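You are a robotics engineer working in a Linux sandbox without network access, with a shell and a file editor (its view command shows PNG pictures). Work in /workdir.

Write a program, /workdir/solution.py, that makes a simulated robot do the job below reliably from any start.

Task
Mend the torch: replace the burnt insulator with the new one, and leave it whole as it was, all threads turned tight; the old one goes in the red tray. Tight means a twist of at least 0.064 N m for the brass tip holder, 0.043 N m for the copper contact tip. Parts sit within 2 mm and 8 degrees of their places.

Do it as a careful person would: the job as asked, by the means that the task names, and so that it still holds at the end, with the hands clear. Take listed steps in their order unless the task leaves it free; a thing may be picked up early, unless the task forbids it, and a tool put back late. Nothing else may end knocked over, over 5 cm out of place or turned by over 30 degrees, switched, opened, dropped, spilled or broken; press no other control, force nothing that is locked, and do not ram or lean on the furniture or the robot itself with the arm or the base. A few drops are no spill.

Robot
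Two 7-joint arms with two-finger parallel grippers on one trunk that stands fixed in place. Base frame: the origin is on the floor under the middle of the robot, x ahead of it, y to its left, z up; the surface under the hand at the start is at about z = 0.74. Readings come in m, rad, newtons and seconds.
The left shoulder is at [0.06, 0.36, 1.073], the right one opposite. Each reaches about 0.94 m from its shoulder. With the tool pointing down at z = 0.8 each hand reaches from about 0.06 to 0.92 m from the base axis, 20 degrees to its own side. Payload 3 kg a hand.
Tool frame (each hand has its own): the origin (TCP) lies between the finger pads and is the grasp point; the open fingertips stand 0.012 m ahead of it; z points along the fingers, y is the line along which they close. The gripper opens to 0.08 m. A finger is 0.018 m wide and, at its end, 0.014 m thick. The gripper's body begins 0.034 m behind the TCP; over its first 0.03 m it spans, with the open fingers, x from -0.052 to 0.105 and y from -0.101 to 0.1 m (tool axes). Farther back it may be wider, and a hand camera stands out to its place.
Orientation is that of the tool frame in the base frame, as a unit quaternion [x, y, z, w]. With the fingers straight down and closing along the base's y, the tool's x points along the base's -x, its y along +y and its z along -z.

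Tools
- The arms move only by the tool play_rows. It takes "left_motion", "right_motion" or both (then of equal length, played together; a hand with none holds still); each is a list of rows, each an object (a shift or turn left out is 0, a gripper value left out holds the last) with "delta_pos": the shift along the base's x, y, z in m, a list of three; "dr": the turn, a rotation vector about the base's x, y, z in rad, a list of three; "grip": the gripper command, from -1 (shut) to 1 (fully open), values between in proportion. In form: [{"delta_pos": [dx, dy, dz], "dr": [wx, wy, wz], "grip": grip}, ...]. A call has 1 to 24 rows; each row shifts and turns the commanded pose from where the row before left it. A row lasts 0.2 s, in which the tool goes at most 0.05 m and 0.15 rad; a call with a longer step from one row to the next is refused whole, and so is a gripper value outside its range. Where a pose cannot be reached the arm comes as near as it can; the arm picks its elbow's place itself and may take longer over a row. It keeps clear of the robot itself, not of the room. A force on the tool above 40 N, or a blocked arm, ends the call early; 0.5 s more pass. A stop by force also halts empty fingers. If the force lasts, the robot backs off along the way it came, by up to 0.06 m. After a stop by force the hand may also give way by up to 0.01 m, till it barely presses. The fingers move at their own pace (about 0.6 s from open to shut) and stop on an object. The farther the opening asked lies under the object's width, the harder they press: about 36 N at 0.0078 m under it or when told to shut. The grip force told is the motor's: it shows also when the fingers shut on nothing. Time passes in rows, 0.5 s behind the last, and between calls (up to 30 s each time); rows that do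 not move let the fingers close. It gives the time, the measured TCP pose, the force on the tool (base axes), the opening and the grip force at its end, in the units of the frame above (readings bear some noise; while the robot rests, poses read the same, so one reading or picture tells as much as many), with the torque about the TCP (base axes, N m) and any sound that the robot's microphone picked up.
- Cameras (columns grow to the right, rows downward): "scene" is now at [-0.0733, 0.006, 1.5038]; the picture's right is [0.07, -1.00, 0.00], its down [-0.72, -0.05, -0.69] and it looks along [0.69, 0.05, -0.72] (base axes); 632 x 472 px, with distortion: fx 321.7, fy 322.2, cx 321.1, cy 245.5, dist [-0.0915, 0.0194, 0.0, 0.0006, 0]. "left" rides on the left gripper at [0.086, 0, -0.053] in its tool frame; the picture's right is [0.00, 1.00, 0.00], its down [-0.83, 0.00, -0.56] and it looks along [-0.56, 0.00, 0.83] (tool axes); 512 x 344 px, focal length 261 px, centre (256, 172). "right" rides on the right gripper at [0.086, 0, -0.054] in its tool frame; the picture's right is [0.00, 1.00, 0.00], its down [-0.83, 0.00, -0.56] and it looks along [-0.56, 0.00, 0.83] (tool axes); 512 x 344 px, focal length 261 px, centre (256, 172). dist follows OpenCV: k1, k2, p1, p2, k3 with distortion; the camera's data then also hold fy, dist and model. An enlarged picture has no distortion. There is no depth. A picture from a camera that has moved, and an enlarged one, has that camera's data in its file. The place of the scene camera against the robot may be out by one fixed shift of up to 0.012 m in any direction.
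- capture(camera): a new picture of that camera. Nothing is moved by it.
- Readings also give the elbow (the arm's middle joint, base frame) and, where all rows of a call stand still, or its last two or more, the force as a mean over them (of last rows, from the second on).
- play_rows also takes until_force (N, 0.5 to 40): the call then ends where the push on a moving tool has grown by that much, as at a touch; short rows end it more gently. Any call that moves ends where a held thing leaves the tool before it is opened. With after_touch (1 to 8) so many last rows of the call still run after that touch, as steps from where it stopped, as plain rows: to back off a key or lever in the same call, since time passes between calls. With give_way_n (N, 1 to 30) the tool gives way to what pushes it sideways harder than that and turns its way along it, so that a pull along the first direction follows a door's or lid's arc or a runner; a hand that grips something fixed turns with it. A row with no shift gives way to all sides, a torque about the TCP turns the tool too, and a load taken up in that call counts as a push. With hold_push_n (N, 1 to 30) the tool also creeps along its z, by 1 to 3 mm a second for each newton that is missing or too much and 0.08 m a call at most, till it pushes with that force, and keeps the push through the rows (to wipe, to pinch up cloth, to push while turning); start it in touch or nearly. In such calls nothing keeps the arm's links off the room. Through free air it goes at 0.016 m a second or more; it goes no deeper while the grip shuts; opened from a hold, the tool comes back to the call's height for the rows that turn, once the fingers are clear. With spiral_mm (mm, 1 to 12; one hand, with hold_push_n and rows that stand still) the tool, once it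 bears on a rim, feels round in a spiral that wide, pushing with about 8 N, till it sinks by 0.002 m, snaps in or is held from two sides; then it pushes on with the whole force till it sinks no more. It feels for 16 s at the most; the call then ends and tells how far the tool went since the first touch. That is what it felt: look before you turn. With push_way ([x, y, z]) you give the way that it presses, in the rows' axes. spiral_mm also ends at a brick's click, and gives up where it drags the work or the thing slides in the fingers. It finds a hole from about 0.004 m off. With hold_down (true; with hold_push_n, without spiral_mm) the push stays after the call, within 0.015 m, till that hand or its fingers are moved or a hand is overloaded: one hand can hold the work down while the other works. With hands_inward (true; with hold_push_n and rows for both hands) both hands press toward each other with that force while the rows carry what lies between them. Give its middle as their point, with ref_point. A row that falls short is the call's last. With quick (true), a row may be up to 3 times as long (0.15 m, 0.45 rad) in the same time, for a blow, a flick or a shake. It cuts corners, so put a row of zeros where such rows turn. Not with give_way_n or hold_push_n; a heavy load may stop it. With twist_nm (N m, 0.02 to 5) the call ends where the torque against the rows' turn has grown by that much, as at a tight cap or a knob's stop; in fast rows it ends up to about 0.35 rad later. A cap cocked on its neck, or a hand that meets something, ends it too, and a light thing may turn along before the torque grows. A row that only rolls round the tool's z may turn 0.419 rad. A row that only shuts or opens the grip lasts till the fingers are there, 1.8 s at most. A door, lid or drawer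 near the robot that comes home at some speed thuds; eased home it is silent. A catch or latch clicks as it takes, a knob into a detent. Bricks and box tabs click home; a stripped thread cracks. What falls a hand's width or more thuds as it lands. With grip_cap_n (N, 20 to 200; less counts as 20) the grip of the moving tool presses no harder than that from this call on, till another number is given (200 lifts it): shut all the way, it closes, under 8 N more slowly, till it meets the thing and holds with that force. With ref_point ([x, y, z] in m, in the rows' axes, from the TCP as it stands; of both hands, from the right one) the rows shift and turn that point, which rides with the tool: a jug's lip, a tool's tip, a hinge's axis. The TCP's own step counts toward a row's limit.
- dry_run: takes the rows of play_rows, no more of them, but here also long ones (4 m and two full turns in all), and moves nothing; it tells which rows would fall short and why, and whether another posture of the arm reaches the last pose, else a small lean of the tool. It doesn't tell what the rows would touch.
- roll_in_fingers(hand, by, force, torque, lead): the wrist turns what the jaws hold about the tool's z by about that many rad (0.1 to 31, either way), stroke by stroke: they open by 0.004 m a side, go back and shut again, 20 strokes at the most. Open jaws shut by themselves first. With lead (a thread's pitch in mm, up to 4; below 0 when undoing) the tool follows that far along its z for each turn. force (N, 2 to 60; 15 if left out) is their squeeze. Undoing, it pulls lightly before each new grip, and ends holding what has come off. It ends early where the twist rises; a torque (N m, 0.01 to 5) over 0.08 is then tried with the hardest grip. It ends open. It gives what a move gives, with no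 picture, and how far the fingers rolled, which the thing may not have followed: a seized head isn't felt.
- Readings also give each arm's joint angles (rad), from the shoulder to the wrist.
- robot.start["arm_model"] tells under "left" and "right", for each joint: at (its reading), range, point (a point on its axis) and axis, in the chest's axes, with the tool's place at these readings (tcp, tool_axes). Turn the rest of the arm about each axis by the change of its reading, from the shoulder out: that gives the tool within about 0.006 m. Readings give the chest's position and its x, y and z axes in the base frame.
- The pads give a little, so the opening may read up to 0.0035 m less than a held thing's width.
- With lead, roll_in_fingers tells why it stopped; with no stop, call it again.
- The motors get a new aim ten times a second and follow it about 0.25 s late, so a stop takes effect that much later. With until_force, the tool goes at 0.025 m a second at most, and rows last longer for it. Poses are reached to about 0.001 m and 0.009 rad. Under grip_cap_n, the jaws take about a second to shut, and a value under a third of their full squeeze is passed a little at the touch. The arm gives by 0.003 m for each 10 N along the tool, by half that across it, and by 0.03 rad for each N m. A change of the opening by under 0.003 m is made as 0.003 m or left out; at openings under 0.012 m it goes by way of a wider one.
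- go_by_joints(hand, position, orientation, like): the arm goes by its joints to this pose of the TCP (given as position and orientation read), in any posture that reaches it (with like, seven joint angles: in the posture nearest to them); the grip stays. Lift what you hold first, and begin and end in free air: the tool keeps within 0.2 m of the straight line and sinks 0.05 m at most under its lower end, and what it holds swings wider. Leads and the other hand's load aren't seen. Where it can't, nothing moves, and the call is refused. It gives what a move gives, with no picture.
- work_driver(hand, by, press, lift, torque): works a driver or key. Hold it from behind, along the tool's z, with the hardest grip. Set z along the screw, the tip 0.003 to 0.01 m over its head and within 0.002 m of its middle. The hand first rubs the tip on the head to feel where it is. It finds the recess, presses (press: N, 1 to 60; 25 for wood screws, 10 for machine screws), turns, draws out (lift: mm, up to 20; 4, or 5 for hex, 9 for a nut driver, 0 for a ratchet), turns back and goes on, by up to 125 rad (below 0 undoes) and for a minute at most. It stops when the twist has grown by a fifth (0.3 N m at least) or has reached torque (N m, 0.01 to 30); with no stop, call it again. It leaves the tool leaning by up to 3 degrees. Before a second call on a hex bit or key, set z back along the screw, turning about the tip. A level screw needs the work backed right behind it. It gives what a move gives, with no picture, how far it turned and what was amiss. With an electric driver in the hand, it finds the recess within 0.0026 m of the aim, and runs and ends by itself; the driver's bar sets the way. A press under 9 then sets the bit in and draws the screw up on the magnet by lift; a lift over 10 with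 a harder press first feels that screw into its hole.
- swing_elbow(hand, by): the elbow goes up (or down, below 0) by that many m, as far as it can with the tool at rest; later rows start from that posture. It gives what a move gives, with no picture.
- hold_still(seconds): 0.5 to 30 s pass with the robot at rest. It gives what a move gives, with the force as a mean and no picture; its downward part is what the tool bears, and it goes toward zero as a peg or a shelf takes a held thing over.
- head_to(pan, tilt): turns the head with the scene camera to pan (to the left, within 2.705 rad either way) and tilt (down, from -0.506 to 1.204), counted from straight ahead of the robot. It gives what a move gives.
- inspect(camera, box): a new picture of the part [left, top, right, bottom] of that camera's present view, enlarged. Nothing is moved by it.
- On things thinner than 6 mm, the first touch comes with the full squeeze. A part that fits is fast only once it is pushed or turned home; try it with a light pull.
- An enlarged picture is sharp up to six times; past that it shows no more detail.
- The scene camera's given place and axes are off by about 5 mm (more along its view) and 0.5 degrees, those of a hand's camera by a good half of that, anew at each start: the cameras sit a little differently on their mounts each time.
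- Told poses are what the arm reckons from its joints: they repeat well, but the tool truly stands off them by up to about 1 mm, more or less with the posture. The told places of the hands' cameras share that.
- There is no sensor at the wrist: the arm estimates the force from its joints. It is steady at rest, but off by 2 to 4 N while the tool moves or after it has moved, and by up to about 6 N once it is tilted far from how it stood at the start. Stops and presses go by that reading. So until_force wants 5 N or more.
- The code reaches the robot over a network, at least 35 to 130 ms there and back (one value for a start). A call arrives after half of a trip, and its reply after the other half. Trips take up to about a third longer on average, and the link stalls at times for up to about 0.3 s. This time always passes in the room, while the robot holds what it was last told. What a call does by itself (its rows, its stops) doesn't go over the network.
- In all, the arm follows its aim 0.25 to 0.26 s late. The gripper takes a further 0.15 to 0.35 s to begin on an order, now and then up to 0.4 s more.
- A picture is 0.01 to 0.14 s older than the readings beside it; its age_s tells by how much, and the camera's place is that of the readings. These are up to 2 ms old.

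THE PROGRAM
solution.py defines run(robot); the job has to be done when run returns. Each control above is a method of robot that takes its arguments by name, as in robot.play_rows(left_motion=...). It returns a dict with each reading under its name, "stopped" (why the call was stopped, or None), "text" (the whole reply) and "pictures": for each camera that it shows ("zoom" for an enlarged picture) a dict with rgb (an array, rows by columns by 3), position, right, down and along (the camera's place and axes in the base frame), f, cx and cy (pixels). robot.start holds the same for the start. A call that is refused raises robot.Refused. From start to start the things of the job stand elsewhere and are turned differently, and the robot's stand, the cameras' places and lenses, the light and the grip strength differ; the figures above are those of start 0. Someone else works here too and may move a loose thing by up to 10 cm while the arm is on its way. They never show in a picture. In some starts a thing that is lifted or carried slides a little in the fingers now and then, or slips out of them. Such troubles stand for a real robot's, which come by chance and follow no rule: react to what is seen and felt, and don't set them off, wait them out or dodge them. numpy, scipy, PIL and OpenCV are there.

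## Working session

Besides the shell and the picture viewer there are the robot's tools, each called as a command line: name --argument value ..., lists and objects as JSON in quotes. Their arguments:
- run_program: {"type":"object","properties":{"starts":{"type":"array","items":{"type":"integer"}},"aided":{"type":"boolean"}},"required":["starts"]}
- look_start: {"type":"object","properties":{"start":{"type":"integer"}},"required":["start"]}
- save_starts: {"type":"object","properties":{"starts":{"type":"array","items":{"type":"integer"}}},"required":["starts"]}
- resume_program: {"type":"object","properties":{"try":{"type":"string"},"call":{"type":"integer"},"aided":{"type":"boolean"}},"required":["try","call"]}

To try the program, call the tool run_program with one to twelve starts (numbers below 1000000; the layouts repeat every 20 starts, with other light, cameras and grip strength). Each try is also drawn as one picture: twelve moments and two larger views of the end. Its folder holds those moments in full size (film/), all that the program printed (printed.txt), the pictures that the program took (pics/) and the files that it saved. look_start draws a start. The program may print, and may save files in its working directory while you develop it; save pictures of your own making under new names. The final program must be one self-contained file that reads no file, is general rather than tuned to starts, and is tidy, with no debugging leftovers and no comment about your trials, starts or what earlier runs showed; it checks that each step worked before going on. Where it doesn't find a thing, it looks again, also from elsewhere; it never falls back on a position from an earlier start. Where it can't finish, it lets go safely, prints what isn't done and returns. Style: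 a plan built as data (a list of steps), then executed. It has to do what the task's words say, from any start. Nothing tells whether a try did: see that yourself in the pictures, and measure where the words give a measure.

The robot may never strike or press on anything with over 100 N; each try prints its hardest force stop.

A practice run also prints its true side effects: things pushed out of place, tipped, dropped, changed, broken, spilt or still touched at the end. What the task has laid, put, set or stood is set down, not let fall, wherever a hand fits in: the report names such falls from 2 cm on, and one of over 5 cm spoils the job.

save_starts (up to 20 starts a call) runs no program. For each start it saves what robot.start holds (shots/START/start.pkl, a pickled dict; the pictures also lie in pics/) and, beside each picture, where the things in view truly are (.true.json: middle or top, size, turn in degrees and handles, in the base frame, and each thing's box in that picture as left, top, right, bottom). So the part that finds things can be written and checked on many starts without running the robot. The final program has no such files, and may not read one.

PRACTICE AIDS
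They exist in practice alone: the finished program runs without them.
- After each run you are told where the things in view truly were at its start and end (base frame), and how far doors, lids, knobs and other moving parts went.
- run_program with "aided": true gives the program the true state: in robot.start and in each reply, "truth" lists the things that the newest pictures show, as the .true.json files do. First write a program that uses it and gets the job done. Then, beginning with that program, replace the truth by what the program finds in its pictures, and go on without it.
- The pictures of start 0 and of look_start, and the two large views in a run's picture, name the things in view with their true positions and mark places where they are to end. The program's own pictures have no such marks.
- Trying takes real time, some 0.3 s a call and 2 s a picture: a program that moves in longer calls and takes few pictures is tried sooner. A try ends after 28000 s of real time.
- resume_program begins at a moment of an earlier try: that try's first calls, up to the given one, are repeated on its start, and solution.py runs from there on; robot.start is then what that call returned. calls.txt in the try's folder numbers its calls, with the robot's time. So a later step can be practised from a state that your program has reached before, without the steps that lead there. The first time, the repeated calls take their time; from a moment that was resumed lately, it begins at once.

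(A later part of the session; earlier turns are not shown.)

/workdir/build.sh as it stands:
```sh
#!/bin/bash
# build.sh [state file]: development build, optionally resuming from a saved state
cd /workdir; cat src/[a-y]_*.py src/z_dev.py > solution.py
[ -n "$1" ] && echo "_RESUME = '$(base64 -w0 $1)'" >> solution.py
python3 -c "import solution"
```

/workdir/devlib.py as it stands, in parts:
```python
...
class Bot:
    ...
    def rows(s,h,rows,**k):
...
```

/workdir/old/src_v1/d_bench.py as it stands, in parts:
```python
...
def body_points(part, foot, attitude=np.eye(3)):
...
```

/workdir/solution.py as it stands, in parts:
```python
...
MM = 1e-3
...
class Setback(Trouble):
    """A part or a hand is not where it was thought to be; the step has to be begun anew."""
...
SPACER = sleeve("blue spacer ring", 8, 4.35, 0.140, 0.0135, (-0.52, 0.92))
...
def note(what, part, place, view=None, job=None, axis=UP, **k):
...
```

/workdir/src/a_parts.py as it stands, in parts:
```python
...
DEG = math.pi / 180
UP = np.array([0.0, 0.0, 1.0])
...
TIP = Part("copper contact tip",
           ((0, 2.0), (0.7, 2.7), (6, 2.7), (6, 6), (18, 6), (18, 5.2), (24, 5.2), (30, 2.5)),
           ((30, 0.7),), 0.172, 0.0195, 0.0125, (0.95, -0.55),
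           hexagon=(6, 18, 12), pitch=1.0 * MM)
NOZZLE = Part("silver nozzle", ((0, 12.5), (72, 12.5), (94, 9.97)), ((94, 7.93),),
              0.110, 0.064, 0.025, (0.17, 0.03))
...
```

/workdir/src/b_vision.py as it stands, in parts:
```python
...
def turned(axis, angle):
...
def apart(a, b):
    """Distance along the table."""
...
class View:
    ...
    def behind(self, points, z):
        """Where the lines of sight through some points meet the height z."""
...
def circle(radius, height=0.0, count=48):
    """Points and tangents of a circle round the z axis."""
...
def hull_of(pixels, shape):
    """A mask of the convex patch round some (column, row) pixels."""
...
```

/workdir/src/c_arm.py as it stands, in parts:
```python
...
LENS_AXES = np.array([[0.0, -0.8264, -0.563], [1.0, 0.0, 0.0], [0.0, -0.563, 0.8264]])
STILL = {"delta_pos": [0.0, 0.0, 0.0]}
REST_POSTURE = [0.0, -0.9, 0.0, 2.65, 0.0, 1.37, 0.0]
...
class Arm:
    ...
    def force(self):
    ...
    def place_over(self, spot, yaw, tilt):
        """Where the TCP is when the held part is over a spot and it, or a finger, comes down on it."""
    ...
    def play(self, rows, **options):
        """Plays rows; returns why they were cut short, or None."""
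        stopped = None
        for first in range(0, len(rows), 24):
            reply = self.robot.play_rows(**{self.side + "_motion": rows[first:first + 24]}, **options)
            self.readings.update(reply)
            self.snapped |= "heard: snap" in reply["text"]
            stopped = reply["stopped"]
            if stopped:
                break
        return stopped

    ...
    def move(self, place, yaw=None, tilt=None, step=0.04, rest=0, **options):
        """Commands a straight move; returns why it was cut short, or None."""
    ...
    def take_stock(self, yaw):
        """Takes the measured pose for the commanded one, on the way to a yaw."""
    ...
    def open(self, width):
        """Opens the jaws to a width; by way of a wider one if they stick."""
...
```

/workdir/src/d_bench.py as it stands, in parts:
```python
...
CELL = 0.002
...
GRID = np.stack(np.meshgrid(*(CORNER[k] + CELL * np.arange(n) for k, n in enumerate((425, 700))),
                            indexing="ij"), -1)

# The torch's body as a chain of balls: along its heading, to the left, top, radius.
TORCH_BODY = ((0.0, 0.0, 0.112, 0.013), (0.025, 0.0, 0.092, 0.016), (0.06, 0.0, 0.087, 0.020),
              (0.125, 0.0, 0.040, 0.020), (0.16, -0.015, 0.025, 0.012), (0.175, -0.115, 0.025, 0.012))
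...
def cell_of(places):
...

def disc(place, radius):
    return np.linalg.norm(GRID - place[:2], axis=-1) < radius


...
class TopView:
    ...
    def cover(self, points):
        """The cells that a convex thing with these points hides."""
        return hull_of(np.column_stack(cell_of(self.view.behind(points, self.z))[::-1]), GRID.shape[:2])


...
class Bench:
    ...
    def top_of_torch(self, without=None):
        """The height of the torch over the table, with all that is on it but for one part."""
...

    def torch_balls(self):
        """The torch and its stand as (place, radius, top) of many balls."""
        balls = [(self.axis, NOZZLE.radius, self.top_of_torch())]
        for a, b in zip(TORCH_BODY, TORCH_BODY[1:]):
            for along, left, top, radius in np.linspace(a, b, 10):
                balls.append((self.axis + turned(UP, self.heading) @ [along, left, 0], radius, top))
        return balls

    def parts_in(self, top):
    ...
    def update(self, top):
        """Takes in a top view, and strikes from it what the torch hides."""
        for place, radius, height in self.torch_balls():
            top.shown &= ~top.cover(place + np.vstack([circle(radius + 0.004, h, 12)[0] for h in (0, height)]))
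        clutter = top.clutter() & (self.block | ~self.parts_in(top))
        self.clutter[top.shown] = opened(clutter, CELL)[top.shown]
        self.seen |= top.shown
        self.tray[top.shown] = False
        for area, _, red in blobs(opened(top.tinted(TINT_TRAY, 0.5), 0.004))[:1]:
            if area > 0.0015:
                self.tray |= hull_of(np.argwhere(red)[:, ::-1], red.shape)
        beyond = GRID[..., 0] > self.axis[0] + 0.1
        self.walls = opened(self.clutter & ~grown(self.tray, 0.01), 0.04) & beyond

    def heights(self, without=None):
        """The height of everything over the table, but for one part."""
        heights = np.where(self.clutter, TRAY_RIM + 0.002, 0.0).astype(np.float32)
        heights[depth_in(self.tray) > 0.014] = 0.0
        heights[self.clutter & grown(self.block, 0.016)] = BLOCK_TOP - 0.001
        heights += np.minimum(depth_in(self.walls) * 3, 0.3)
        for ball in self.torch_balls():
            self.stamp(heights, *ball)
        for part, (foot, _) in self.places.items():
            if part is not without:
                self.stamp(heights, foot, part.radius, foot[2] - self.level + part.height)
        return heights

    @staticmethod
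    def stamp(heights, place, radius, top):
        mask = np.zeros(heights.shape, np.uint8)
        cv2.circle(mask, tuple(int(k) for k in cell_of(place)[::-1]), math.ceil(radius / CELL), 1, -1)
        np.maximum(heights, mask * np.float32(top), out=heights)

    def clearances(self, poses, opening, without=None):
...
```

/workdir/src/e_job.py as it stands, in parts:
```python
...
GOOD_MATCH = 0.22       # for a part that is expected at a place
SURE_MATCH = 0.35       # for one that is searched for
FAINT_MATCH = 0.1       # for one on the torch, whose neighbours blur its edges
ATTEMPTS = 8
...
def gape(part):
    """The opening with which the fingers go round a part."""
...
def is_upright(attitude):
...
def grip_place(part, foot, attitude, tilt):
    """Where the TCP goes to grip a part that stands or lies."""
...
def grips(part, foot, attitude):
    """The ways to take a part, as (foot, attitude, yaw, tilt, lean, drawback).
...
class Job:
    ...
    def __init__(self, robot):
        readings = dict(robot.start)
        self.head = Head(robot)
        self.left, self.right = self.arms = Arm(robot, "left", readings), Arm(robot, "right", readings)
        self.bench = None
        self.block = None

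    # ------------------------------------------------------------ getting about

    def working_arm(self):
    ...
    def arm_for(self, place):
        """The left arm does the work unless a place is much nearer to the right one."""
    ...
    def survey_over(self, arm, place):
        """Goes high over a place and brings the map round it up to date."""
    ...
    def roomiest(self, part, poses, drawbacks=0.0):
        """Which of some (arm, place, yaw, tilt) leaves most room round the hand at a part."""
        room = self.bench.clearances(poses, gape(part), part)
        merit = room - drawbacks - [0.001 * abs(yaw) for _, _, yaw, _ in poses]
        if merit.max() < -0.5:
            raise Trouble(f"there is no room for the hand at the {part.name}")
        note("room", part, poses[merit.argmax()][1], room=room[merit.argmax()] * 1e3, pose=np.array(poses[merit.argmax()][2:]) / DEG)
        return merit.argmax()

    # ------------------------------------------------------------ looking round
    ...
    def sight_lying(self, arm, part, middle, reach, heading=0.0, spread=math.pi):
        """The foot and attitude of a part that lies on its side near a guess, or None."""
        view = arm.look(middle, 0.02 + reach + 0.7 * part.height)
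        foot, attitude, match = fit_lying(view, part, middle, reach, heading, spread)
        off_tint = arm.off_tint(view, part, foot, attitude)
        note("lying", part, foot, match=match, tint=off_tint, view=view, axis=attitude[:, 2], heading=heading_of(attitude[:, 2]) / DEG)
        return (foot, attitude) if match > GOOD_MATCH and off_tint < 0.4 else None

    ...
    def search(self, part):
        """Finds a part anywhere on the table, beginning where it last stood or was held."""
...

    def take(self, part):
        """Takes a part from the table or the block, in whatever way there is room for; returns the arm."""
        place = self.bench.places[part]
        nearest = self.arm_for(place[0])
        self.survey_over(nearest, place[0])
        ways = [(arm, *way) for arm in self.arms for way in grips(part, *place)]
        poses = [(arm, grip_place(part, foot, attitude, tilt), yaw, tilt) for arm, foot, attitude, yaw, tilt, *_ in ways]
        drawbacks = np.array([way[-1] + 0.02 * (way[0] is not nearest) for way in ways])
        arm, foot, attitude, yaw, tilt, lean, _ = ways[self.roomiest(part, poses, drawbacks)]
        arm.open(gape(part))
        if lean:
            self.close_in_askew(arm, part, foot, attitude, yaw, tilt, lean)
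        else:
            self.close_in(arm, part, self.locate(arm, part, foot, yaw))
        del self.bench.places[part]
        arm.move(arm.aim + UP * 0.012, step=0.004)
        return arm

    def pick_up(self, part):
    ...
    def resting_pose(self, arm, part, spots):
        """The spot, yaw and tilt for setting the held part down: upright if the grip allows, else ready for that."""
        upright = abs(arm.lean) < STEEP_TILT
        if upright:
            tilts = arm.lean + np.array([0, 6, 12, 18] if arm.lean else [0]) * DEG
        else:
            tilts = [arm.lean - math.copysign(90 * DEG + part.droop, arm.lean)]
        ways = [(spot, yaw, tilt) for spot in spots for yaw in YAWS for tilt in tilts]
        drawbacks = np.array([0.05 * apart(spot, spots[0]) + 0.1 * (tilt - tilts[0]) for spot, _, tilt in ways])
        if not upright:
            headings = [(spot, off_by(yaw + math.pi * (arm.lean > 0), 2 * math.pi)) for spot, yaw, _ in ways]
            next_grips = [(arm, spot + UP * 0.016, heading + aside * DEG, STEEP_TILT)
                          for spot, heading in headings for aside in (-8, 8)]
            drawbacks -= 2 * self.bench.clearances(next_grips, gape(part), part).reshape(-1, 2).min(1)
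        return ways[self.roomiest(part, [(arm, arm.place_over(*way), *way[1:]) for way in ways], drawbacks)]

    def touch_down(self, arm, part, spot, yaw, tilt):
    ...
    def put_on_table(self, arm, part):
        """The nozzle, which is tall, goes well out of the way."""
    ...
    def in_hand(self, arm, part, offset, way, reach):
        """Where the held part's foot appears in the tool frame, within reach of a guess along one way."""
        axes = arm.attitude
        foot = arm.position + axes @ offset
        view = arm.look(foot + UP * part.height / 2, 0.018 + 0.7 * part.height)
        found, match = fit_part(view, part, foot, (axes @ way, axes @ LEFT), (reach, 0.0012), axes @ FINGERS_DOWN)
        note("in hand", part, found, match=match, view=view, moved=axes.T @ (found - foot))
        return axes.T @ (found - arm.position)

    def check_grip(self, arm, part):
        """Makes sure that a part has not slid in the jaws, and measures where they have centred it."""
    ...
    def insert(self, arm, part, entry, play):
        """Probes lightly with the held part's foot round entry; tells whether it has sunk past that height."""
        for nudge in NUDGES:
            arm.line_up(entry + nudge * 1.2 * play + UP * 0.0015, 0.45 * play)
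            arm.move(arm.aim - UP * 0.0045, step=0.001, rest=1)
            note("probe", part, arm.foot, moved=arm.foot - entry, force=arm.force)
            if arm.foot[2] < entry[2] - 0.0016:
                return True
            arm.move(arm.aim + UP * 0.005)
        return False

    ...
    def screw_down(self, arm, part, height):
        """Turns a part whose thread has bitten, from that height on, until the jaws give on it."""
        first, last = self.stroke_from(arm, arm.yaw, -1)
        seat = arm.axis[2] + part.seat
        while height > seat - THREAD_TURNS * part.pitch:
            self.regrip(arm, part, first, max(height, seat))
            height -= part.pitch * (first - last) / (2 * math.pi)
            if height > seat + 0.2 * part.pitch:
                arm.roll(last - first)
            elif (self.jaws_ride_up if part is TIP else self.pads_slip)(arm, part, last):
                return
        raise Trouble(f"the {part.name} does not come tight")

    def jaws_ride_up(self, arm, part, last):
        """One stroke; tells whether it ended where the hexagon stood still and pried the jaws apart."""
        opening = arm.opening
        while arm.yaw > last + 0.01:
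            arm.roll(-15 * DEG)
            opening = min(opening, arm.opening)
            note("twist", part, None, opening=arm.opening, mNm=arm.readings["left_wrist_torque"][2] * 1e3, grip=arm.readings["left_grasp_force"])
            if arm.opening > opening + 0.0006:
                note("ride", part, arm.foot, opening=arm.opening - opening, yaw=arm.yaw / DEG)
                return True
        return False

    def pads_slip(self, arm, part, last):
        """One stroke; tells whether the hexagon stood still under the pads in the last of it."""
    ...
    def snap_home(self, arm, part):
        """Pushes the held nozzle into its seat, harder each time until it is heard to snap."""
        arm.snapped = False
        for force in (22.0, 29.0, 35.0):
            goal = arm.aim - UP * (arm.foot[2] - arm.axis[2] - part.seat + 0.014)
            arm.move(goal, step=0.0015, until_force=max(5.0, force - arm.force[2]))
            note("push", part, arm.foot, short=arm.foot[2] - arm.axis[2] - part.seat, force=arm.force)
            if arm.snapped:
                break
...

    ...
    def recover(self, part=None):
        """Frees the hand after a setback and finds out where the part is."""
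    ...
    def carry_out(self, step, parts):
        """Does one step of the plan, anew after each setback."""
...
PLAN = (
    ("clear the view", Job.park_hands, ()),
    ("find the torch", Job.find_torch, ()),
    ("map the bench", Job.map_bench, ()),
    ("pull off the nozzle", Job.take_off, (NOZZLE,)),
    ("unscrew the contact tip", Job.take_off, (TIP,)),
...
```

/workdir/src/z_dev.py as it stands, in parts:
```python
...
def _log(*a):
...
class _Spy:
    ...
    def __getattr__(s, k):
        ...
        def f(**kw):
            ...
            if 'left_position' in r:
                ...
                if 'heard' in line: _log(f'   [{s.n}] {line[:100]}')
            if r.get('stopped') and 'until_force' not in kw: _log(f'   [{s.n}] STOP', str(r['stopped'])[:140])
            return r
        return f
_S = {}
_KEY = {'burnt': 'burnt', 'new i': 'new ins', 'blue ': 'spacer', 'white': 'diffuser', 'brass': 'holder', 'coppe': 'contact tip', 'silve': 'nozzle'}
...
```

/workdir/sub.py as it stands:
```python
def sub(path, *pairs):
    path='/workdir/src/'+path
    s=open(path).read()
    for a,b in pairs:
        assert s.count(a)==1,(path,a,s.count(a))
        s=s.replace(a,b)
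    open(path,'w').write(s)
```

```bash
cd /workdir; sed -n 122,160p runs/044_start7/log.txt | cut -c1-220; echo; sed -n 123,140p runs/044_start48/log.txt | cut -c1-220; ls runs/044_start59/pics | grep zoom | tail -24 | head -8; grep -i -l "force" runs/044_start48/*.txt
```

```text
== [631] t=856.8 push the nozzle on
[634] room nozzle @[449.1 310.2 805.2] room=22.0 pose=[0. 0.]
[639] sight nozzle @[449.1 310.6 741.2] err=[-0.9 0.6 1.2] tilt=0 yaw=-90.0 match=0.49 tint=0.08 moved=[-0.05 0.35 0. ]
[642] sight nozzle @[448.5 310.5 741.2] err=[-1.5 0.5 1.2] tilt=0 yaw=-90.0 match=0.48 tint=0.01 moved=[-0.56 -0.04 0. ]
[647] sight nozzle @[448.9 310.1 741.2] err=[-1.1 0.1 1.2] tilt=0 yaw=-90.0 match=0.37 tint=0.05 moved=[-0.17 -0.43 0. ]
   [652] heard: thud
   [652] STOP stopped in row 6 (left hand): the held thing left the tool; the commanded pose is now the measured one
[653] SLIP why=the silver nozzle has left the left hand
[658] identify nozzle @[505.7 135.6 753.7] err=[ 2.7 -1.6 0.7] tilt=90 yaw=-11.0 match=[0.03 0.53] up=0.0 tint=0.16 out=True
[660] room nozzle @[493.9 74.7 757.3] room=22.0 pose=[-101. 50.]
[666] lying nozzle @[502.3 136.6 753.7] err=[-0.7 -0.5 0.7] tilt=90 yaw=-11.0 match=0.49 tint=0.28 heading=-101.0
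[674] room nozzle @[451. 313.6 803.3] room=22.0 pose=[-105. -40.]
   [676] heard: thud
   [676] STOP stopped in row 4 (left hand): the held thing left the tool; the commanded pose is now the measured one
[677] SLIP why=the silver nozzle has left the left hand
[682] identify nozzle @[489.7 156.2 753.7] err=[ 2.6 -0.6 0.7] tilt=90 yaw=-5.0 match=[0.03 0.52] up=0.0 tint=0.19 out=True
[685] room nozzle @[484.3 94.5 757.3] room=22.0 pose=[-95. 50.]
[690] lying nozzle @[486.4 156.2 753.7] err=[-0.7 -0.6 0.7] tilt=90 yaw=-5.0 match=0.46 tint=0.24 heading=-95.0
[698] room nozzle @[450.7 312.4 803.6] room=22.0 pose=[-105. -40.]
[703] room nozzle @[450.7 312.4 803.6] room=22.0 pose=[-105. -40.]
[718] sight nozzle @[448.7 308. 741.2] err=[-0.3 0. 1.2] tilt=0 yaw=-72.0 match=0.47 tint=0.08 moved=[-0.63 -1.39 0. ]
[720] room nozzle @[448.7 308. 805.2] room=22.0 pose=[0. 0.]
[724] sight nozzle @[448.2 308.7 741.2] err=[-0.8 0.7 1.2] tilt=0 yaw=-72.0 match=0.49 tint=0.08 moved=[-0.51 0.68 0. ]
[728] sight nozzle @[447.9 308.2 741.2] err=[-1.1 0.2 1.2] tilt=0 yaw=-72.0 match=0.49 tint=0.02 moved=[-0.27 -0.54 0. ]
[733] sight nozzle @[448. 307.8 741.2] err=[-1. -0.2 1.2] tilt=0 yaw=-72.0 match=0.37 tint=0.04 moved=[-0.17 -0.39 0. ]
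[741] in hand nozzle @[598.9 -81.7 957.9] err=[-1.1 -0.7 1.9] tilt=0 yaw=-73.0 match=0.4 moved=[ 0. 0.07 -0.19]
[746] probe nozzle @[599.4 -80.4 915.5] moved=[-0.09 0.07 -3.7 ] force=[ 2.1 0.9 -0.9]
[753] down nozzle @[599.9 -80.6 857.2] short=6.0 force=[ 1.8 0.5 -0.2]
[755] push nozzle @[600.2 -81. 855.1] short=3.9 force=[ 1.8 1.2 -1.8]
   [756] heard: snap
[756] push nozzle @[600.4 -80.7 851.1] short=-0.1 force=[-5.2 5.8 24.4]
[760] sight nozzle @[599.4 -80.5 851.8] err=[-0.6 -0.5 1.8] tilt=1 yaw=-74.0 match=0.55 tint=0.05 moved=[ 0. 0. -2.33]
== [760] t=1068.4 check the tray
[764] identify insula @[ 682.9 -253.9 743.6] err=[-1.1 0.1 -0.4] tilt=0 yaw=-151.0 match=[0.55] up=1.0 tint=0.09 out=True
== [765] t=1076.8 take the hands away

== [653] t=924.8 push the nozzle on
[658] room nozzle @[400. 410. 804.7] room=22.0 pose=[0. 0.]
[662] sight nozzle @[399.9 410. 740.7] err=[-0.1 0. 0.7] tilt=0 yaw=-90.0 match=0.45 tint=0.19 moved=[-0.19 0. 0. ]
[665] sight nozzle @[399.8 409.8 740.7] err=[-0.2 -0.2 0.7] tilt=0 yaw=-90.0 match=0.55 tint=0.13 moved=[-0.09 -0.22 0. ]
[670] sight nozzle @[399.8 410. 740.7] err=[-0.2 0. 0.7] tilt=0 yaw=-90.0 match=0.42 tint=0.15 moved=[-0.1 0.18 0. ]
[677] in hand nozzle @[549.8 20.8 957.4] err=[-0.2 -0.2 0.4] tilt=0 yaw=-90.0 match=0.52 moved=[-0. 0.1 0.86]
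[684] probe nozzle @[549.7 20.5 915.2] moved=[-0.05 0.15 -3.5 ] force=[-1.7 1.4 1.7]
[689] down nozzle @[549.7 20.2 856.1] short=5.4 force=[-0.3 1.4 0.8]
   [690] heard: snap
[691] push nozzle @[549.6 20.2 850.8] short=0.1 force=[1.1 1.1 2.5]
[695] sight nozzle @[549.7 20.3 850.6] err=[-0.3 0.3 0.6] tilt=0 yaw=-90.0 match=0.6 tint=0.02 moved=[ 0. 0. -3.09]
== [695] t=990.8 check the tray
[699] identify insula @[ 608.8 -149.8 743.1] err=[-1.2 0.2 -0.9] tilt=0 yaw=-135.0 match=[0.52] up=1.0 tint=0.09 out=True
== [700] t=999.0 take the hands away
424_zoom.json
424_zoom.png
429_zoom.json
429_zoom.png
435_zoom.json
435_zoom.png
441_zoom.json
441_zoom.png
runs/044_start48/log.txt
```

```bash
cd /workdir; ls runs/044_start59/pics | grep "zoom.png" | tail -30 | tr '\n' ' '; python3 montage.py pics/m.png 2 1.0 runs/044_start59/pics/{445,451}_zoom.png
```

```text
202_zoom.png 204_zoom.png 212_zoom.png 222_zoom.png 227_zoom.png 248_zoom.png 253_zoom.png 326_zoom.png 341_zoom.png 364_zoom.png 369_zoom.png 388_zoom.png 394_zoom.png 398_zoom.png 403_zoom.png 409_zoom.png 413_zoom.png 417_zoom.png 424_zoom.png 429_zoom.png 435_zoom.png 441_zoom.png 445_zoom.png 451_zoom.png 455_zoom.png 460_zoom.png 466_zoom.png 470_zoom.png 475_zoom.png 482_zoom.png 
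```

View /workdir/pics/m.png

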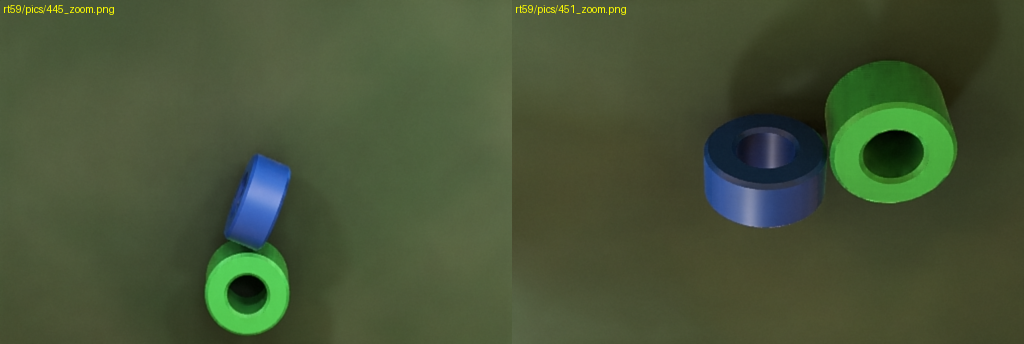

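```bash
cd /workdir; mkdir -p old/src_v4; cp src/*.py old/src_v4/; cat > /tmp/p.py <<'EOF'
from sub import sub
sub('d_bench.py',
('''    def torch_balls(self):
        """The torch and its stand as (place, radius, top) of many balls."""
        balls = [(self.axis, NOZZLE.radius, self.top_of_torch())]
        for a, b in zip(TORCH_BODY, TORCH_BODY[1:]):
            for along, left, top, radius in np.linspace(a, b, 10):
                balls.append((self.axis + turned(UP, self.heading) @ [along, left, 0], radius, top))
        return balls
''','''    def torch_posts(self, margin):
        """The torch and its stand as many round posts, each given by points on its rims."""
        posts = [(0.0, 0.0, self.top_of_torch(), NOZZLE.radius)]
        for a, b in zip(TORCH_BODY, TORCH_BODY[1:]):
            posts.extend(np.linspace(a, b, 10))
        return [self.axis + turned(UP, self.heading) @ [along, left, 0]
                + np.vstack([circle(radius + margin, height, 16)[0] for height in (0, top)])
                for along, left, top, radius in posts]
'''),
('''        for place, radius, height in self.torch_balls():
            top.shown &= ~top.cover(place + np.vstack([circle(radius + 0.004, h, 12)[0] for h in (0, height)]))
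''','''        for post in self.torch_posts(0.004):
            top.shown &= ~top.cover(post)
'''),
('''        for ball in self.torch_balls():
            self.stamp(heights, *ball)
        for part, (foot, _) in self.places.items():
            if part is not without:
                self.stamp(heights, foot, part.radius, foot[2] - self.level + part.height)
        return heights

    @staticmethod
    def stamp(heights, place, radius, top):
        mask = np.zeros(heights.shape, np.uint8)
        cv2.circle(mask, tuple(int(k) for k in cell_of(place)[::-1]), math.ceil(radius / CELL), 1, -1)
        np.maximum(heights, mask * np.float32(top), out=heights)
''','''        parts = [body_points(part, *place, margin=0.0005) for part, place in self.places.items() if part is not without]
        for points in self.torch_posts(0.0005) + parts:
            np.maximum(heights, cells_under(points) * np.float32(points[:, 2].max() - self.level), out=heights)
        return heights
'''),
('''        return hull_of(np.column_stack(cell_of(self.view.behind(points, self.z))[::-1]), GRID.shape[:2])
''','''        return cells_under(self.view.behind(points, self.z))
'''),
('''def disc(place, radius):''','''def cells_under(points):
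    """The cells under a convex thing with these points."""
    return hull_of(np.column_stack(cell_of(points)[::-1]), GRID.shape[:2])


def disc(place, radius):'''),
("# The torch's body as a chain of balls:", "# The torch's body as a chain of posts:"),
)
sub('e_job.py',
('''        self.block = None

''','''        self.block = None
        self.missed = []        # the yaws at which the hand has failed to take the present part

'''),
('''        """Which of some (arm, place, yaw, tilt) leaves most room round the hand at a part."""''',
 '''        """Which of some (arm, place, yaw, tilt) leaves most room round the hand at a part, and how much."""'''),
('''        return merit.argmax()
''','''        return merit.argmax(), room[merit.argmax()]
'''),
("match > GOOD_MATCH and off_tint < 0.4 else None", "match > GOOD_MATCH and off_tint < 0.5 else None"),
('''    def take(self, part):
        """Takes a part from the table or the block, in whatever way there is room for; returns the arm."""
        place = self.bench.places[part]
        nearest = self.arm_for(place[0])
        self.survey_over(nearest, place[0])
        ways = [(arm, *way) for arm in self.arms for way in grips(part, *place)]
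        poses = [(arm, grip_place(part, foot, attitude, tilt), yaw, tilt) for arm, foot, attitude, yaw, tilt, *_ in ways]
        drawbacks = np.array([way[-1] + 0.02 * (way[0] is not nearest) for way in ways])
        arm, foot, attitude, yaw, tilt, lean, _ = ways[self.roomiest(part, poses, drawbacks)]
        arm.open(gape(part))
''','''    def best_grip(self, part):
        """The arm and the way to take a part, and the room for that. Ways that have failed count for less."""
        place = self.bench.places[part]
        nearest = self.arm_for(place[0])
        self.survey_over(nearest, place[0])
        ways, poses, drawbacks = [], [], []
        for arm in self.arms:
            for foot, attitude, yaw, tilt, lean, drawback in grips(part, *place):
                failures = sum(abs(yaw - other) < 40 * DEG for other in self.missed)
                ways.append((arm, foot, attitude, yaw, tilt, lean))
                poses.append((arm, grip_place(part, foot, attitude, tilt), yaw, tilt))
                drawbacks.append(drawback + 0.02 * (arm is not nearest) + 0.01 * failures)
        best, room = self.roomiest(part, poses, np.array(drawbacks))
        return ways[best], room

    def take(self, part):
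        """Takes a part from the table or the block, after moving another that is in its way; returns the arm."""
        if part not in self.bench.places:
            self.search(part)
        (arm, foot, attitude, yaw, tilt, lean), room = self.best_grip(part)
        if room < 0 and not is_upright(attitude):
            for other, place in self.bench.places.items():
                if other is not TIP and is_upright(place[1]) and apart(place[0], foot + attitude[:, 2] * part.grip) < 0.06:
                    self.put_on_table(self.take(other), other)
                    return self.take(part)
        self.missed.append(yaw)
        arm.open(gape(part))
'''),
('''        del self.bench.places[part]
        arm.move(arm.aim + UP * 0.012, step=0.004)
''','''        del self.bench.places[part]
        self.missed.clear()
        arm.move(arm.aim + UP * 0.012, step=0.004)
'''),
('''        return ways[self.roomiest(part, [(arm, arm.place_over(*way), *way[1:]) for way in ways], drawbacks)]
''','''        best, _ = self.roomiest(part, [(arm, arm.place_over(*way), *way[1:]) for way in ways], drawbacks)
        return ways[best]
'''),
)
sub('z_dev.py',
("""            if r.get('stopped') and 'until_force' not in kw: _log(f'   [{s.n}] STOP', str(r['stopped'])[:140])
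""","""            if r.get('stopped') and 'until_force' not in kw: _log(f'   [{s.n}] STOP', str(r['stopped'])[:140])
            elif r.get('stopped'):
                with open('stops.txt', 'a') as fj: print(s.n, kw['until_force'], r['stopped'], file=fj)
"""))
EOF
python3 /tmp/p.py && ./build.sh runs/044_start48/state_0653.pkl
```

```text
(no output)
```

resume_program --try "runs/044_start48" --call 653 --aided true

```text
start 48: the program ran to its end; ended at 1011 s after 57 calls; force stops 1, the hardest at 40 N; side effects: none; picture: runs/045_start48/film.png
truly, at the start (base frame, m): new insulator middle [0.499, -0.025, 0.746], turned 130.0 degrees; copper contact tip middle [0.55, 0.02, 0.927], turned -90.0 degrees; silver nozzle middle [0.55, 0.02, 0.897], turned -90.0 degrees; mig scrap top [0.605, -0.15, 0.744], turned -81.0 degrees; red tray middle [0.605, -0.15, 0.752], turned -81.0 degrees
truly, at the end (base frame, m): silver nozzle middle [0.55, 0.02, 0.897], turned -90.0 degrees; burnt insulator middle [0.61, -0.15, 0.75], turned -135.0 degrees; mig scrap top [0.605, -0.15, 0.744], turned -81.0 degrees; grooved blue roller middle [0.525, 0.47, 0.746], turned -90.0 degrees; plain black roller middle [0.525, 0.4, 0.746], turned -90.0 degrees
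The torch is mended.
calls 710 time 1010.7 real 75
```

```bash
cd /workdir; cat runs/045_start48/stops.txt | cut -c1-400; tail -12 runs/045_start48/log.txt | cut -c1-200; grep -n "best_grip\|torch_posts\|cells_under" src/*.py
```

```text
692 7.0 stopped in row 8 (left hand): the force on the tool changed by as much as was asked; the commanded pose now lies on the row's line, as far along as the tool got
694 7.0 stopped in row 6 (left hand): the force on the tool changed by as much as was asked; the commanded pose now lies on the row's line, as far along as the tool got
696 7.0 stopped in row 4 (left hand): the force on the tool changed by as much as was asked; the commanded pose now lies on the row's line, as far along as the tool got
698 21.2 stopped in row 11 (left hand): the force on the tool changed by as much as was asked; the commanded pose now lies on the row's line, as far along as the tool got
[666] sight nozzle @[399.7 410.2 740.7] err=[-0.3 0.2 0.7] tilt=0 yaw=-90.0 match=0.46 tint=0.21 moved=[-0.36 0.17 0. ]
[670] sight nozzle @[399.8 409.8 740.7] err=[-0.2 -0.2 0.7] tilt=0 yaw=-90.0 match=0.56 tint=0.16 moved=[ 0.13 -0.42 0. ]
[675] sight nozzle @[399.9 410. 740.7] err=[-0.1 0. 0.7] tilt=0 yaw=-90.0 match=0.43 tint=0.16 moved=[0.17 0.24 0. ]
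[682] in hand nozzle @[549.6 21.1 957.8] err=[-0.4 0.1 0.8] tilt=0 yaw=-90.0 match=0.51 moved=[ 0. -0.11 -0.07]
[690] probe nozzle @[550.1 20.5 915.8] moved=[ 0.41 0.24 -2.9 ] force=[1.8 1.6 0.9]
[697] down nozzle @[549.5 20.2 856.3] short=5.6 force=[1.1 1.2 0.8]
   [698] heard: snap
[699] push nozzle @[549.4 20.3 850.9] short=0.2 force=[-1.3 0.4 3. ]
[703] sight nozzle @[549.7 20.3 850.3] err=[-0.3 0.3 0.3] tilt=0 yaw=-90.0 match=0.57 tint=0.02 moved=[ 0. 0. -3.37]
== [703] t=997.6 check the tray
[707] identify insula @[ 608.6 -150.3 743.1] err=[-1.4 -0.3 -0.9] tilt=0 yaw=-135.0 match=[0.53] up=1.0 tint=0.09 out=True
== [708] t=1006.1 take the hands away
src/d_bench.py:26:def cells_under(points):
src/d_bench.py:98:        return cells_under(self.view.behind(points, self.z))
src/d_bench.py:129:    def torch_posts(self, margin):
src/d_bench.py:147:        for post in self.torch_posts(0.004):
src/d_bench.py:166:        for points in self.torch_posts(0.0005) + parts:
src/d_bench.py:167:            np.maximum(heights, cells_under(points) * np.float32(points[:, 2].max() - self.level), out=heights)
src/e_job.py:249:    def best_grip(self, part):
src/e_job.py:268:        (arm, foot, attitude, yaw, tilt, lean), room = self.best_grip(part)
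```

```bash
cd /workdir; python3 - <<'EOF'
from sub import sub
sub('e_job.py', ("arm.move(goal, step=0.0015, until_force=max(5.0, force - arm.force[2]))", "arm.move(goal, step=0.0009, until_force=max(5.0, force - arm.force[2]))"))
EOF
./build.sh runs/044_start48/state_0653.pkl
```

```text
(no output)
```

resume_program --try "runs/044_start48" --call 653 --aided true

```text
start 48: the program ran to its end; ended at 1008 s after 53 calls; force stops 0; side effects: none; picture: runs/046_start48/film.png
truly, at the start (base frame, m): new insulator middle [0.499, -0.025, 0.746], turned 130.0 degrees; copper contact tip middle [0.55, 0.02, 0.927], turned -90.0 degrees; silver nozzle middle [0.55, 0.02, 0.897], turned -90.0 degrees; mig scrap top [0.605, -0.15, 0.744], turned -81.0 degrees; red tray middle [0.605, -0.15, 0.752], turned -81.0 degrees
truly, at the end (base frame, m): silver nozzle middle [0.55, 0.02, 0.897], turned -90.0 degrees; burnt insulator middle [0.61, -0.15, 0.75], turned -135.0 degrees; mig scrap top [0.605, -0.15, 0.744], turned -81.0 degrees; grooved blue roller middle [0.525, 0.47, 0.746], turned -90.0 degrees; plain black roller middle [0.525, 0.4, 0.746], turned -90.0 degrees
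The torch is mended.
calls 706 time 1008.0 real 59
```

```bash
cd /workdir; python3 - <<'EOF'
from sub import sub
sub('e_job.py', ("""            goal = arm.aim - UP * (arm.foot[2] - arm.axis[2] - part.seat + 0.014)
            arm.move(goal, step=0.0009, until_force=max(5.0, force - arm.force[2]))
""", """            depth = arm.foot[2] - arm.axis[2] - part.seat + 0.014
            arm.move(arm.aim - UP * depth, step=depth / MOST_ROWS, until_force=max(5.0, force - arm.force[2]))
"""))
sub('c_arm.py', ("""        for first in range(0, len(rows), 24):
            reply = self.robot.play_rows(**{self.side + "_motion": rows[first:first + 24]}, **options)
""", """        for first in range(0, len(rows), MOST_ROWS):
            reply = self.robot.play_rows(**{self.side + "_motion": rows[first:first + MOST_ROWS]}, **options)
"""), ("""STILL = {""", """MOST_ROWS = 24          # in one call
STILL = {"""))
EOF
./build.sh runs/044_start59/state_0321.pkl
cat >> solution.py <<'EOF'
def _EXP(job):
    arm = job.left
    if SPACER in job.bench.stack: job.bench.stack.remove(SPACER)
    arm.held = None; arm.take_stock(0.0)
    job.recover(SPACER)
    for title, step, parts in _PLAN[7:11]:
        note("step", None, None, title=title, job=job)
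        job.carry_out(step, parts)
_PLAN = PLAN
EOF
grep -n "_EXP" solution.py
```

```text
1732:_EXP = None
1776:        if _EXP: PLAN = (('experiment', _EXP, ()),)
1782:def _EXP(job):
```

resume_program --try "runs/044_start59" --call 338 --aided true

```text
start 59: the program ran to its end; ended at 937 s after 314 calls; force stops 0; side effects: none; picture: runs/047_start59/film.png
truly, at the start (base frame, m): new insulator middle [0.562, -0.035, 0.746], turned -151.0 degrees; silver nozzle middle [0.65, -0.03, 0.897], turned -90.0 degrees; mig scrap top [0.634, -0.159, 0.744], turned -75.0 degrees; red tray middle [0.634, -0.159, 0.752], turned -75.0 degrees
truly, at the end (base frame, m): new insulator middle [0.65, -0.03, 0.874], turned 74.0 degrees; blue spacer ring middle [0.65, -0.03, 0.884], turned -54.0 degrees; white gas diffuser middle [0.529, 0.05, 0.75], turned -90.0 degrees; brass tip holder middle [0.546, 0.102, 0.755], turned 176.0 degrees; copper contact tip middle [0.673, 0.145, 0.761], turned 121.0 degrees; silver nozzle middle [0.5, 0.36, 0.787], turned -90.0 degrees; burnt insulator middle [0.64, -0.159, 0.75], turned -137.0 degrees; mig scrap top [0.634, -0.159, 0.744], turned -75.0 degrees; red tray middle [0.634, -0.159, 0.752], turned -75.0 degrees; torch leaflet middle [0.993, -0.043, 0.873], turned -83.0 degrees; grooved yellow roller middle [0.625, 0.28, 0.746], turned -90.0 degrees; grooved yellow roller middle [0.693, 0.28, 0.746], turned -90.0 degrees; plain black roller middle [0.625, 0.35, 0.746], turned -90.0 degrees; grooved blue roller middle [0.693, 0.35, 0.746], turned -90.0 degrees; red axle cap middle [0.761, 0.35, 0.746], turned -90.0 degrees
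Trying again: the new insulator is no longer where it stood.
Trying again: the blue spacer ring has left the left hand.
Trying again: the blue spacer ring is no longer where it stood.
Trying again: the blue spacer ring has left the right hand.
The torch is mended.
calls 635 time 937.0 real 328
```

```bash
cd /workdir; cut -c1-200 runs/047_start59/log.txt
```

```text
== [325] t=473.9 experiment
[331] identify ring @[543.7 -37.9 749.6] err=[ 0.1 -1.2 0.6] tilt=90 yaw=-22.0 match=[0.17 0.59] up=0.0 tint=0.22 out=True
== [331] t=481.8 lift off the spacer
[333] room ring @[542.4 -41.2 754.1] room=-6.3 pose=[-111. 0.]
[335] room insula @[563. -35.7 754.6] room=8.0 pose=[0. 0.]
[338] sight insula @[564. -35.6 740.6] err=[ 1. -0.6 0.6] tilt=0 yaw=-151.0 match=0.66 tint=0.09 moved=[1.04 0.04 0. ]
[341] sight insula @[564.2 -35.6 740.6] err=[ 1.2 -0.6 0.6] tilt=0 yaw=-151.0 match=0.56 tint=1.46 moved=[0.12 0.04 0. ]
[341] SLIP why=the new insulator is no longer where it stood
[344] identify ring @[564.9 -36.1 740.6] err=[19.9 -3.1 -4.4] tilt=90 yaw=-22.0 match=[0.59] up=1.0 tint=1.38 out=False
[348] identify ring @[543.5 -37.8 749.6] err=[ 0.1 -1.1 0.6] tilt=90 yaw=-22.0 match=[0.18 0.59] up=0.0 tint=0.22 out=True
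[350] room ring @[542.2 -41. 754.1] room=-6.2 pose=[-112.5 0. ]
[352] room insula @[563. -35.7 754.6] room=2.0 pose=[-210. 0.]
[355] sight insula @[564.3 -35.7 740.6] err=[ 1.3 -0.7 0.6] tilt=0 yaw=-151.0 match=0.68 tint=0.18 moved=[ 1.28 -0.06 0. ]
[358] sight insula @[564.3 -35.8 740.6] err=[ 1.3 -0.8 0.6] tilt=0 yaw=-151.0 match=0.64 tint=0.25 moved=[ 0.04 -0.08 0. ]
[363] sight insula @[564.2 -35.8 740.6] err=[ 1.2 -0.8 0.6] tilt=0 yaw=-151.0 match=0.6 tint=0.28 moved=[-0.1 -0.05 0. ]
[366] room insula @[475.9 59.6 754.8] room=22.0 pose=[0. 0.]
[370] room insula @[475.9 59.6 754.8] room=22.0 pose=[0. 0.]
[379] sight insula @[477.9 59.5 740.6] err=[ 0.9 -0.5 0.6] tilt=0 yaw=60.0 match=0.63 tint=0.18 moved=[ 1.48 -0.49 0. ]
[382] room ring @[542.2 -41. 756.7] room=22.0 pose=[-112.5 25. ]
[387] lying ring @[548.1 -27.5 749.6] err=[ 0.7 -0.2 0.6] tilt=90 yaw=-19.0 match=0.58 tint=0.41 heading=-109.5
[395] room ring @[505.9 -10. 756.9] room=22.0 pose=[-105. 25.]
   [397] heard: thud
   [397] STOP stopped in row 10 (left hand): the held thing left the tool; the commanded pose is now the measured one
[398] SLIP why=the blue spacer ring has left the left hand
[403] identify ring @[431.4 292.9 749.6] err=[ 0.3 -0.4 0.6] tilt=90 yaw=132.0 match=[0.18 0.57] up=0.0 tint=0.24 out=True
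[405] room ring @[428.8 290.5 754.1] room=22.0 pose=[42. 0.]
[409] lying ring @[437.4 298.7 749.6] err=[0.4 0. 0.6] tilt=90 yaw=132.0 match=0.54 tint=0.38 heading=-138.0
[415] room ring @[440.3 -63.6 754.2] room=22.0 pose=[-210. 0.]
[418] room ring @[440.3 -63.6 754.2] room=22.0 pose=[-210. 0.]
[432] lying ring @[427.2 -64. 749.6] err=[ 0.7 -1. 0.6] tilt=90 yaw=-120.0 match=0.57 tint=0.15 heading=-30.0
[434] room ring @[437.2 -69.7 756.7] room=22.0 pose=[-30. 50.]
[439] lying ring @[427.3 -63.6 749.6] err=[ 0.7 -0.6 0.6] tilt=90 yaw=-120.0 match=0.59 tint=0.11 heading=-30.0
[448] room ring @[461.3 -38.6 756.5] room=22.0 pose=[-165. -34.]
[452] room ring @[461.3 -38.6 756.5] room=22.0 pose=[-165. -34.]
[469] sight ring @[455.2 -42.1 740.6] err=[ 0.2 -1.1 0.6] tilt=0 yaw=140.0 match=0.63 tint=0.18 moved=[-1.46 -1.56 0. ]
[471] room ring @[455.2 -42.1 754.1] room=22.0 pose=[0. 0.]
[475] sight ring @[451.8 -42.7 740.6] err=[54.8 39.3 0.6] tilt=0 yaw=133.0 match=0.01 tint=1.15 moved=[-3.41 -0.67 0. ]
[475] SLIP why=the blue spacer ring is no longer where it stood
[479] identify ring @[464.7 -49.2 749.6] err=[67. 28.8 5.6] tilt=0 yaw=133.0 match=[0.01 0.03] up=0.0 tint=1.06 out=True
[484] identify ring @[398.2 -82.9 739.9] err=[ 1.2 -0.9 -0.1] tilt=0 yaw=133.0 match=[0.64] up=1.0 tint=0.19 out=True
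[486] room ring @[398.2 -82.9 753.4] room=22.0 pose=[165. 0.]
[490] sight ring @[397.7 -83.1 739.9] err=[ 0.7 -1.1 -0.1] tilt=0 yaw=133.0 match=0.54 tint=0.25 moved=[-0.52 -0.15 0. ]
[493] sight ring @[397.8 -82.9 739.9] err=[ 0.8 -0.9 -0.1] tilt=0 yaw=133.0 match=0.65 tint=0.31 moved=[0.15 0.15 0. ]
[498] sight ring @[398.1 -82.9 739.9] err=[ 1.1 -0.9 -0.1] tilt=0 yaw=133.0 match=0.66 tint=0.38 moved=[ 0.37 -0.01 0. ]
[501] room ring @[507.9 -29.4 753.3] room=22.0 pose=[0. 0.]
   [503] heard: thud
   [503] STOP stopped in row 12 (right hand): the held thing left the tool; the commanded pose is now the measured one
[504] SLIP why=the blue spacer ring has left the right hand
[512] identify ring @[ 414.9 -106.4 739.9] match=[0.63] up=1.0 tint=0.22 out=True
[514] room ring @[ 414.9 -106.4 753.4] room=22.0 pose=[0. 0.]
[518] sight ring @[ 414.3 -106.2 739.9] match=0.56 tint=0.11 moved=[-0.62 0.12 0. ]
[521] sight ring @[ 414.7 -106.2 739.9] match=0.61 tint=0.12 moved=[0.37 0.05 0. ]
[526] sight ring @[ 414.2 -106. 739.9] match=0.61 tint=0.12 moved=[-0.05 0.19 0. ]
[529] room ring @[508. -29.7 753.8] room=22.0 pose=[0. 0.]
[532] room ring @[508. -29.7 753.8] room=22.0 pose=[0. 0.]
[540] sight ring @[508.9 -29.9 739.9] match=0.62 tint=0.18 moved=[ 0.57 -0.12 0. ]
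== [540] t=806.4 put the burnt insulator in the tray
[545] sight insula @[651.1 -30.2 868.6] match=0.25 tint=0.03 moved=[ 0. 0. -12.27]
[553] room insula @[ 645.7 -165.2 757.6] room=22.0 pose=[90. 0.]
[557] room insula @[ 640.3 -159.9 757.6] room=14.0 pose=[-45. 0.]
[566] sight insula @[ 640.7 -159.4 743.9] match=0.54 tint=0.08 moved=[ 0.1 -0.16 0. ]
== [566] t=842.3 fit the new insulator
[571] room insula @[477.9 59.5 754.6] room=22.0 pose=[0. 0.]
[575] sight insula @[477.9 59.5 740.6] match=0.64 tint=0.17 moved=[ 0. -0.02 0. ]
[578] sight insula @[477.7 59.7 740.6] match=0.64 tint=0.17 moved=[-0.17 0.18 0. ]
[581] sight insula @[477.6 59.7 740.6] match=0.62 tint=0.18 moved=[-0.28 0.03 0. ]
[588] in hand insula @[650.1 -29.8 910. ] match=0.46 moved=[ 0. -0.4 0. ]
[593] probe insula @[651.2 -30.4 891.6] moved=[ 0.38 -0.48 -3. ] force=[-0.1 -0.7 0.8]
[594] down insula @[651.3 -30.6 868.7] short=0.1 force=[-1.6 1.2 5.6]
[598] sight insula @[650.8 -29.9 868.4] match=0.12 tint=0.11 moved=[ 0. 0. -3.12]
== [598] t=889.3 fit the spacer
[601] room ring @[508.9 -29.9 753.4] room=22.0 pose=[0. 0.]
[605] sight ring @[509. -30.5 739.9] match=0.59 tint=0.1 moved=[ 0.17 -0.63 0. ]
[608] sight ring @[509.3 -29.5 739.9] match=0.6 tint=0.14 moved=[0.26 0.97 0. ]
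[613] sight ring @[509.5 -29.3 739.9] match=0.58 tint=0.14 moved=[0.53 0.2 0. ]
[620] in hand ring @[651.9 -29.7 909.8] err=[ 1.9 0.3 -0.2] tilt=180 yaw=-54.0 match=0.56 moved=[-0. -0.29 0.22]
[630] probe ring @[651.1 -29.8 891.9] moved=[ 0.28 0.1 -2.67] force=[ 0.7 -0.1 1.6]
[631] down ring @[651.1 -29.7 880. ] short=-0.57 force=[-0.2 0.8 8. ]
[635] sight ring @[650.8 -29.9 880.1] err=[0.8 0.1 0.1] tilt=180 yaw=-54.0 match=0.43 tint=0.17 moved=[ 0. 0. -3.49]
```

```bash
cd /workdir; cat > final.py <<'EOF'
"""Builds the final solution.py from src (without the development notes) and lints it a little."""
import ast, glob, re, collections
text = ''.join(open(f).read() for f in sorted(glob.glob('src/[a-e]_*.py')))
text = ''.join(l for l in text.splitlines(True) if not re.match(r'\s*note\(', l))
assert 'note(' not in text
open('solution.py', 'w').write(text)
tree = ast.parse(text)
for n, l in enumerate(text.split('\n'), 1):
    if len(l) > 120: print('long', n, len(l), l.strip()[:60])
    if l != l.rstrip(): print('trailing', n)
loads = collections.Counter([n.id for n in ast.walk(tree) if isinstance(n, ast.Name) and isinstance(n.ctx, ast.Load)] +
                            [n.attr for n in ast.walk(tree) if isinstance(n, ast.Attribute) and isinstance(n.ctx, ast.Load)])
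for n in ast.walk(tree):
    if isinstance(n, (ast.FunctionDef, ast.ClassDef)) and not loads[n.name] and n.name not in ('run', '__init__'): print('unused def', n.name)
    if isinstance(n, ast.Attribute) and isinstance(n.ctx, ast.Store) and not loads[n.attr]: print('unused attr', n.attr)
    if isinstance(n, ast.FunctionDef):
        used = {m.id for m in ast.walk(n) if isinstance(m, ast.Name) and isinstance(m.ctx, ast.Load)}
        for name in {m.id for m in ast.walk(n) if isinstance(m, ast.Name) and isinstance(m.ctx, ast.Store)} | {a.arg for a in n.args.args}:
            if name not in used and name not in ('_', 'self'): print('unused local', n.name, name)
for n in tree.body:
    if isinstance(n, ast.Assign):
        for m in ast.walk(n.targets[0]):
            if isinstance(m, ast.Name) and not loads[m.id]: print('unused global', m.id)
print(len(text.split('\n')), 'lines')
EOF
python3 final.py; python3 -c "import solution"
```

```text
long 1176 123 if other is not TIP and is_upright(place[1]) and apart(place
unused local in_hand match
unused local insert part
unused local jaws_ride_up part
1648 lines
```

```bash
cd /workdir; grep -h "in hand" runs/0[34]*/log.txt | sed -E 's/.*in hand ([a-z]+).*match=([0-9.]+).*/\1 \2/' | sort | awk '{if(!($1 in m)||$2<m[$1])m[$1]=$2; c[$1]++} END{for(k in m)print k,m[k],c[k]}'; grep -h "in hand" runs/0[34]*/log.txt | grep -E "match=0\.[012]" | cut -c1-160 | head; grep -n "self.insert(\|def insert" src/e_job.py
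```

```text
insula 0.39 27
tip 0.3 58
ring 0.45 29
holder 0.48 26
diffus 0.27 26
nozzle 0.32 29
[622] in hand diffus @[599.4 -30.2 934.2] err=[-0.6 -0.2 1.2] tilt=0 yaw=-94.0 match=0.28 moved=[ 0. -1.47 -0.1 ]
[510] in hand diffus @[598.6 72. 933.7] err=[-1.4 1. 0.7] tilt=0 yaw=-88.0 match=0.28 moved=[-0. 0.66 0.23]
[521] in hand diffus @[549.8 119.5 934.6] err=[-1.2 -0.5 1.6] tilt=0 yaw=-91.0 match=0.27 moved=[ 0. -0.37 -0.45]
417:        if not self.insert(arm, part, hole, 1.0 * MM):
448:    def insert(self, arm, part, entry, play):
570:            if not self.insert(arm, part, at_height(arm.axis, arm.foot[2]), 0.4 * MM):
649:                if not self.insert(arm, part, entry, 0.4 * MM):
```

```bash
cd /workdir; python3 - <<'EOF'
from sub import sub
sub('e_job.py',
("""            for other, place in self.bench.places.items():
                if other is not TIP and is_upright(place[1]) and apart(place[0], foot + attitude[:, 2] * part.grip) < 0.06:
""", """            gripped = grip_place(part, foot, attitude, tilt)
            for other, place in self.bench.places.items():
                if other is not TIP and is_upright(place[1]) and apart(place[0], gripped) < 0.06:
"""),
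("""moved=axes.T @ (found - foot))
        return axes.T""", """moved=axes.T @ (found - foot))
        if match < FAINT_MATCH:
            raise Setback(f"the {part.name} is not to be seen in the fingers")
        return axes.T"""),
("self.insert(arm, part, hole, 1.0 * MM)", "self.insert(arm, hole, 1.0 * MM)"),
("def insert(self, arm, part, entry, play)", "def insert(self, arm, entry, play)"),
('note("probe", part,', 'note("probe", arm.held,'),
("self.insert(arm, part, at_height", "self.insert(arm, at_height"),
("self.insert(arm, part, entry, 0.4", "self.insert(arm, entry, 0.4"),
("elif (self.jaws_ride_up if part is TIP else self.pads_slip)(arm, part, last):", "elif self.jaws_ride_up(arm, last) if part is TIP else self.pads_slip(arm, part, last):"),
("def jaws_ride_up(self, arm, part, last):", "def jaws_ride_up(self, arm, last):"),
("""            opening = min(opening, arm.opening)
            note("twist", part,""", """            opening = min(opening, arm.opening)
            note("twist", TIP,"""),
('note("ride", part,', 'note("ride", TIP,'),
("# for one on the torch, whose neighbours blur its edges", "# for one on the torch or in the jaws, which blur its edges"),
)
EOF
python3 final.py; python3 -c "import solution"; mkdir -p old/final; cp solution.py old/final/v1.py
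```

```text
1651 lines
```

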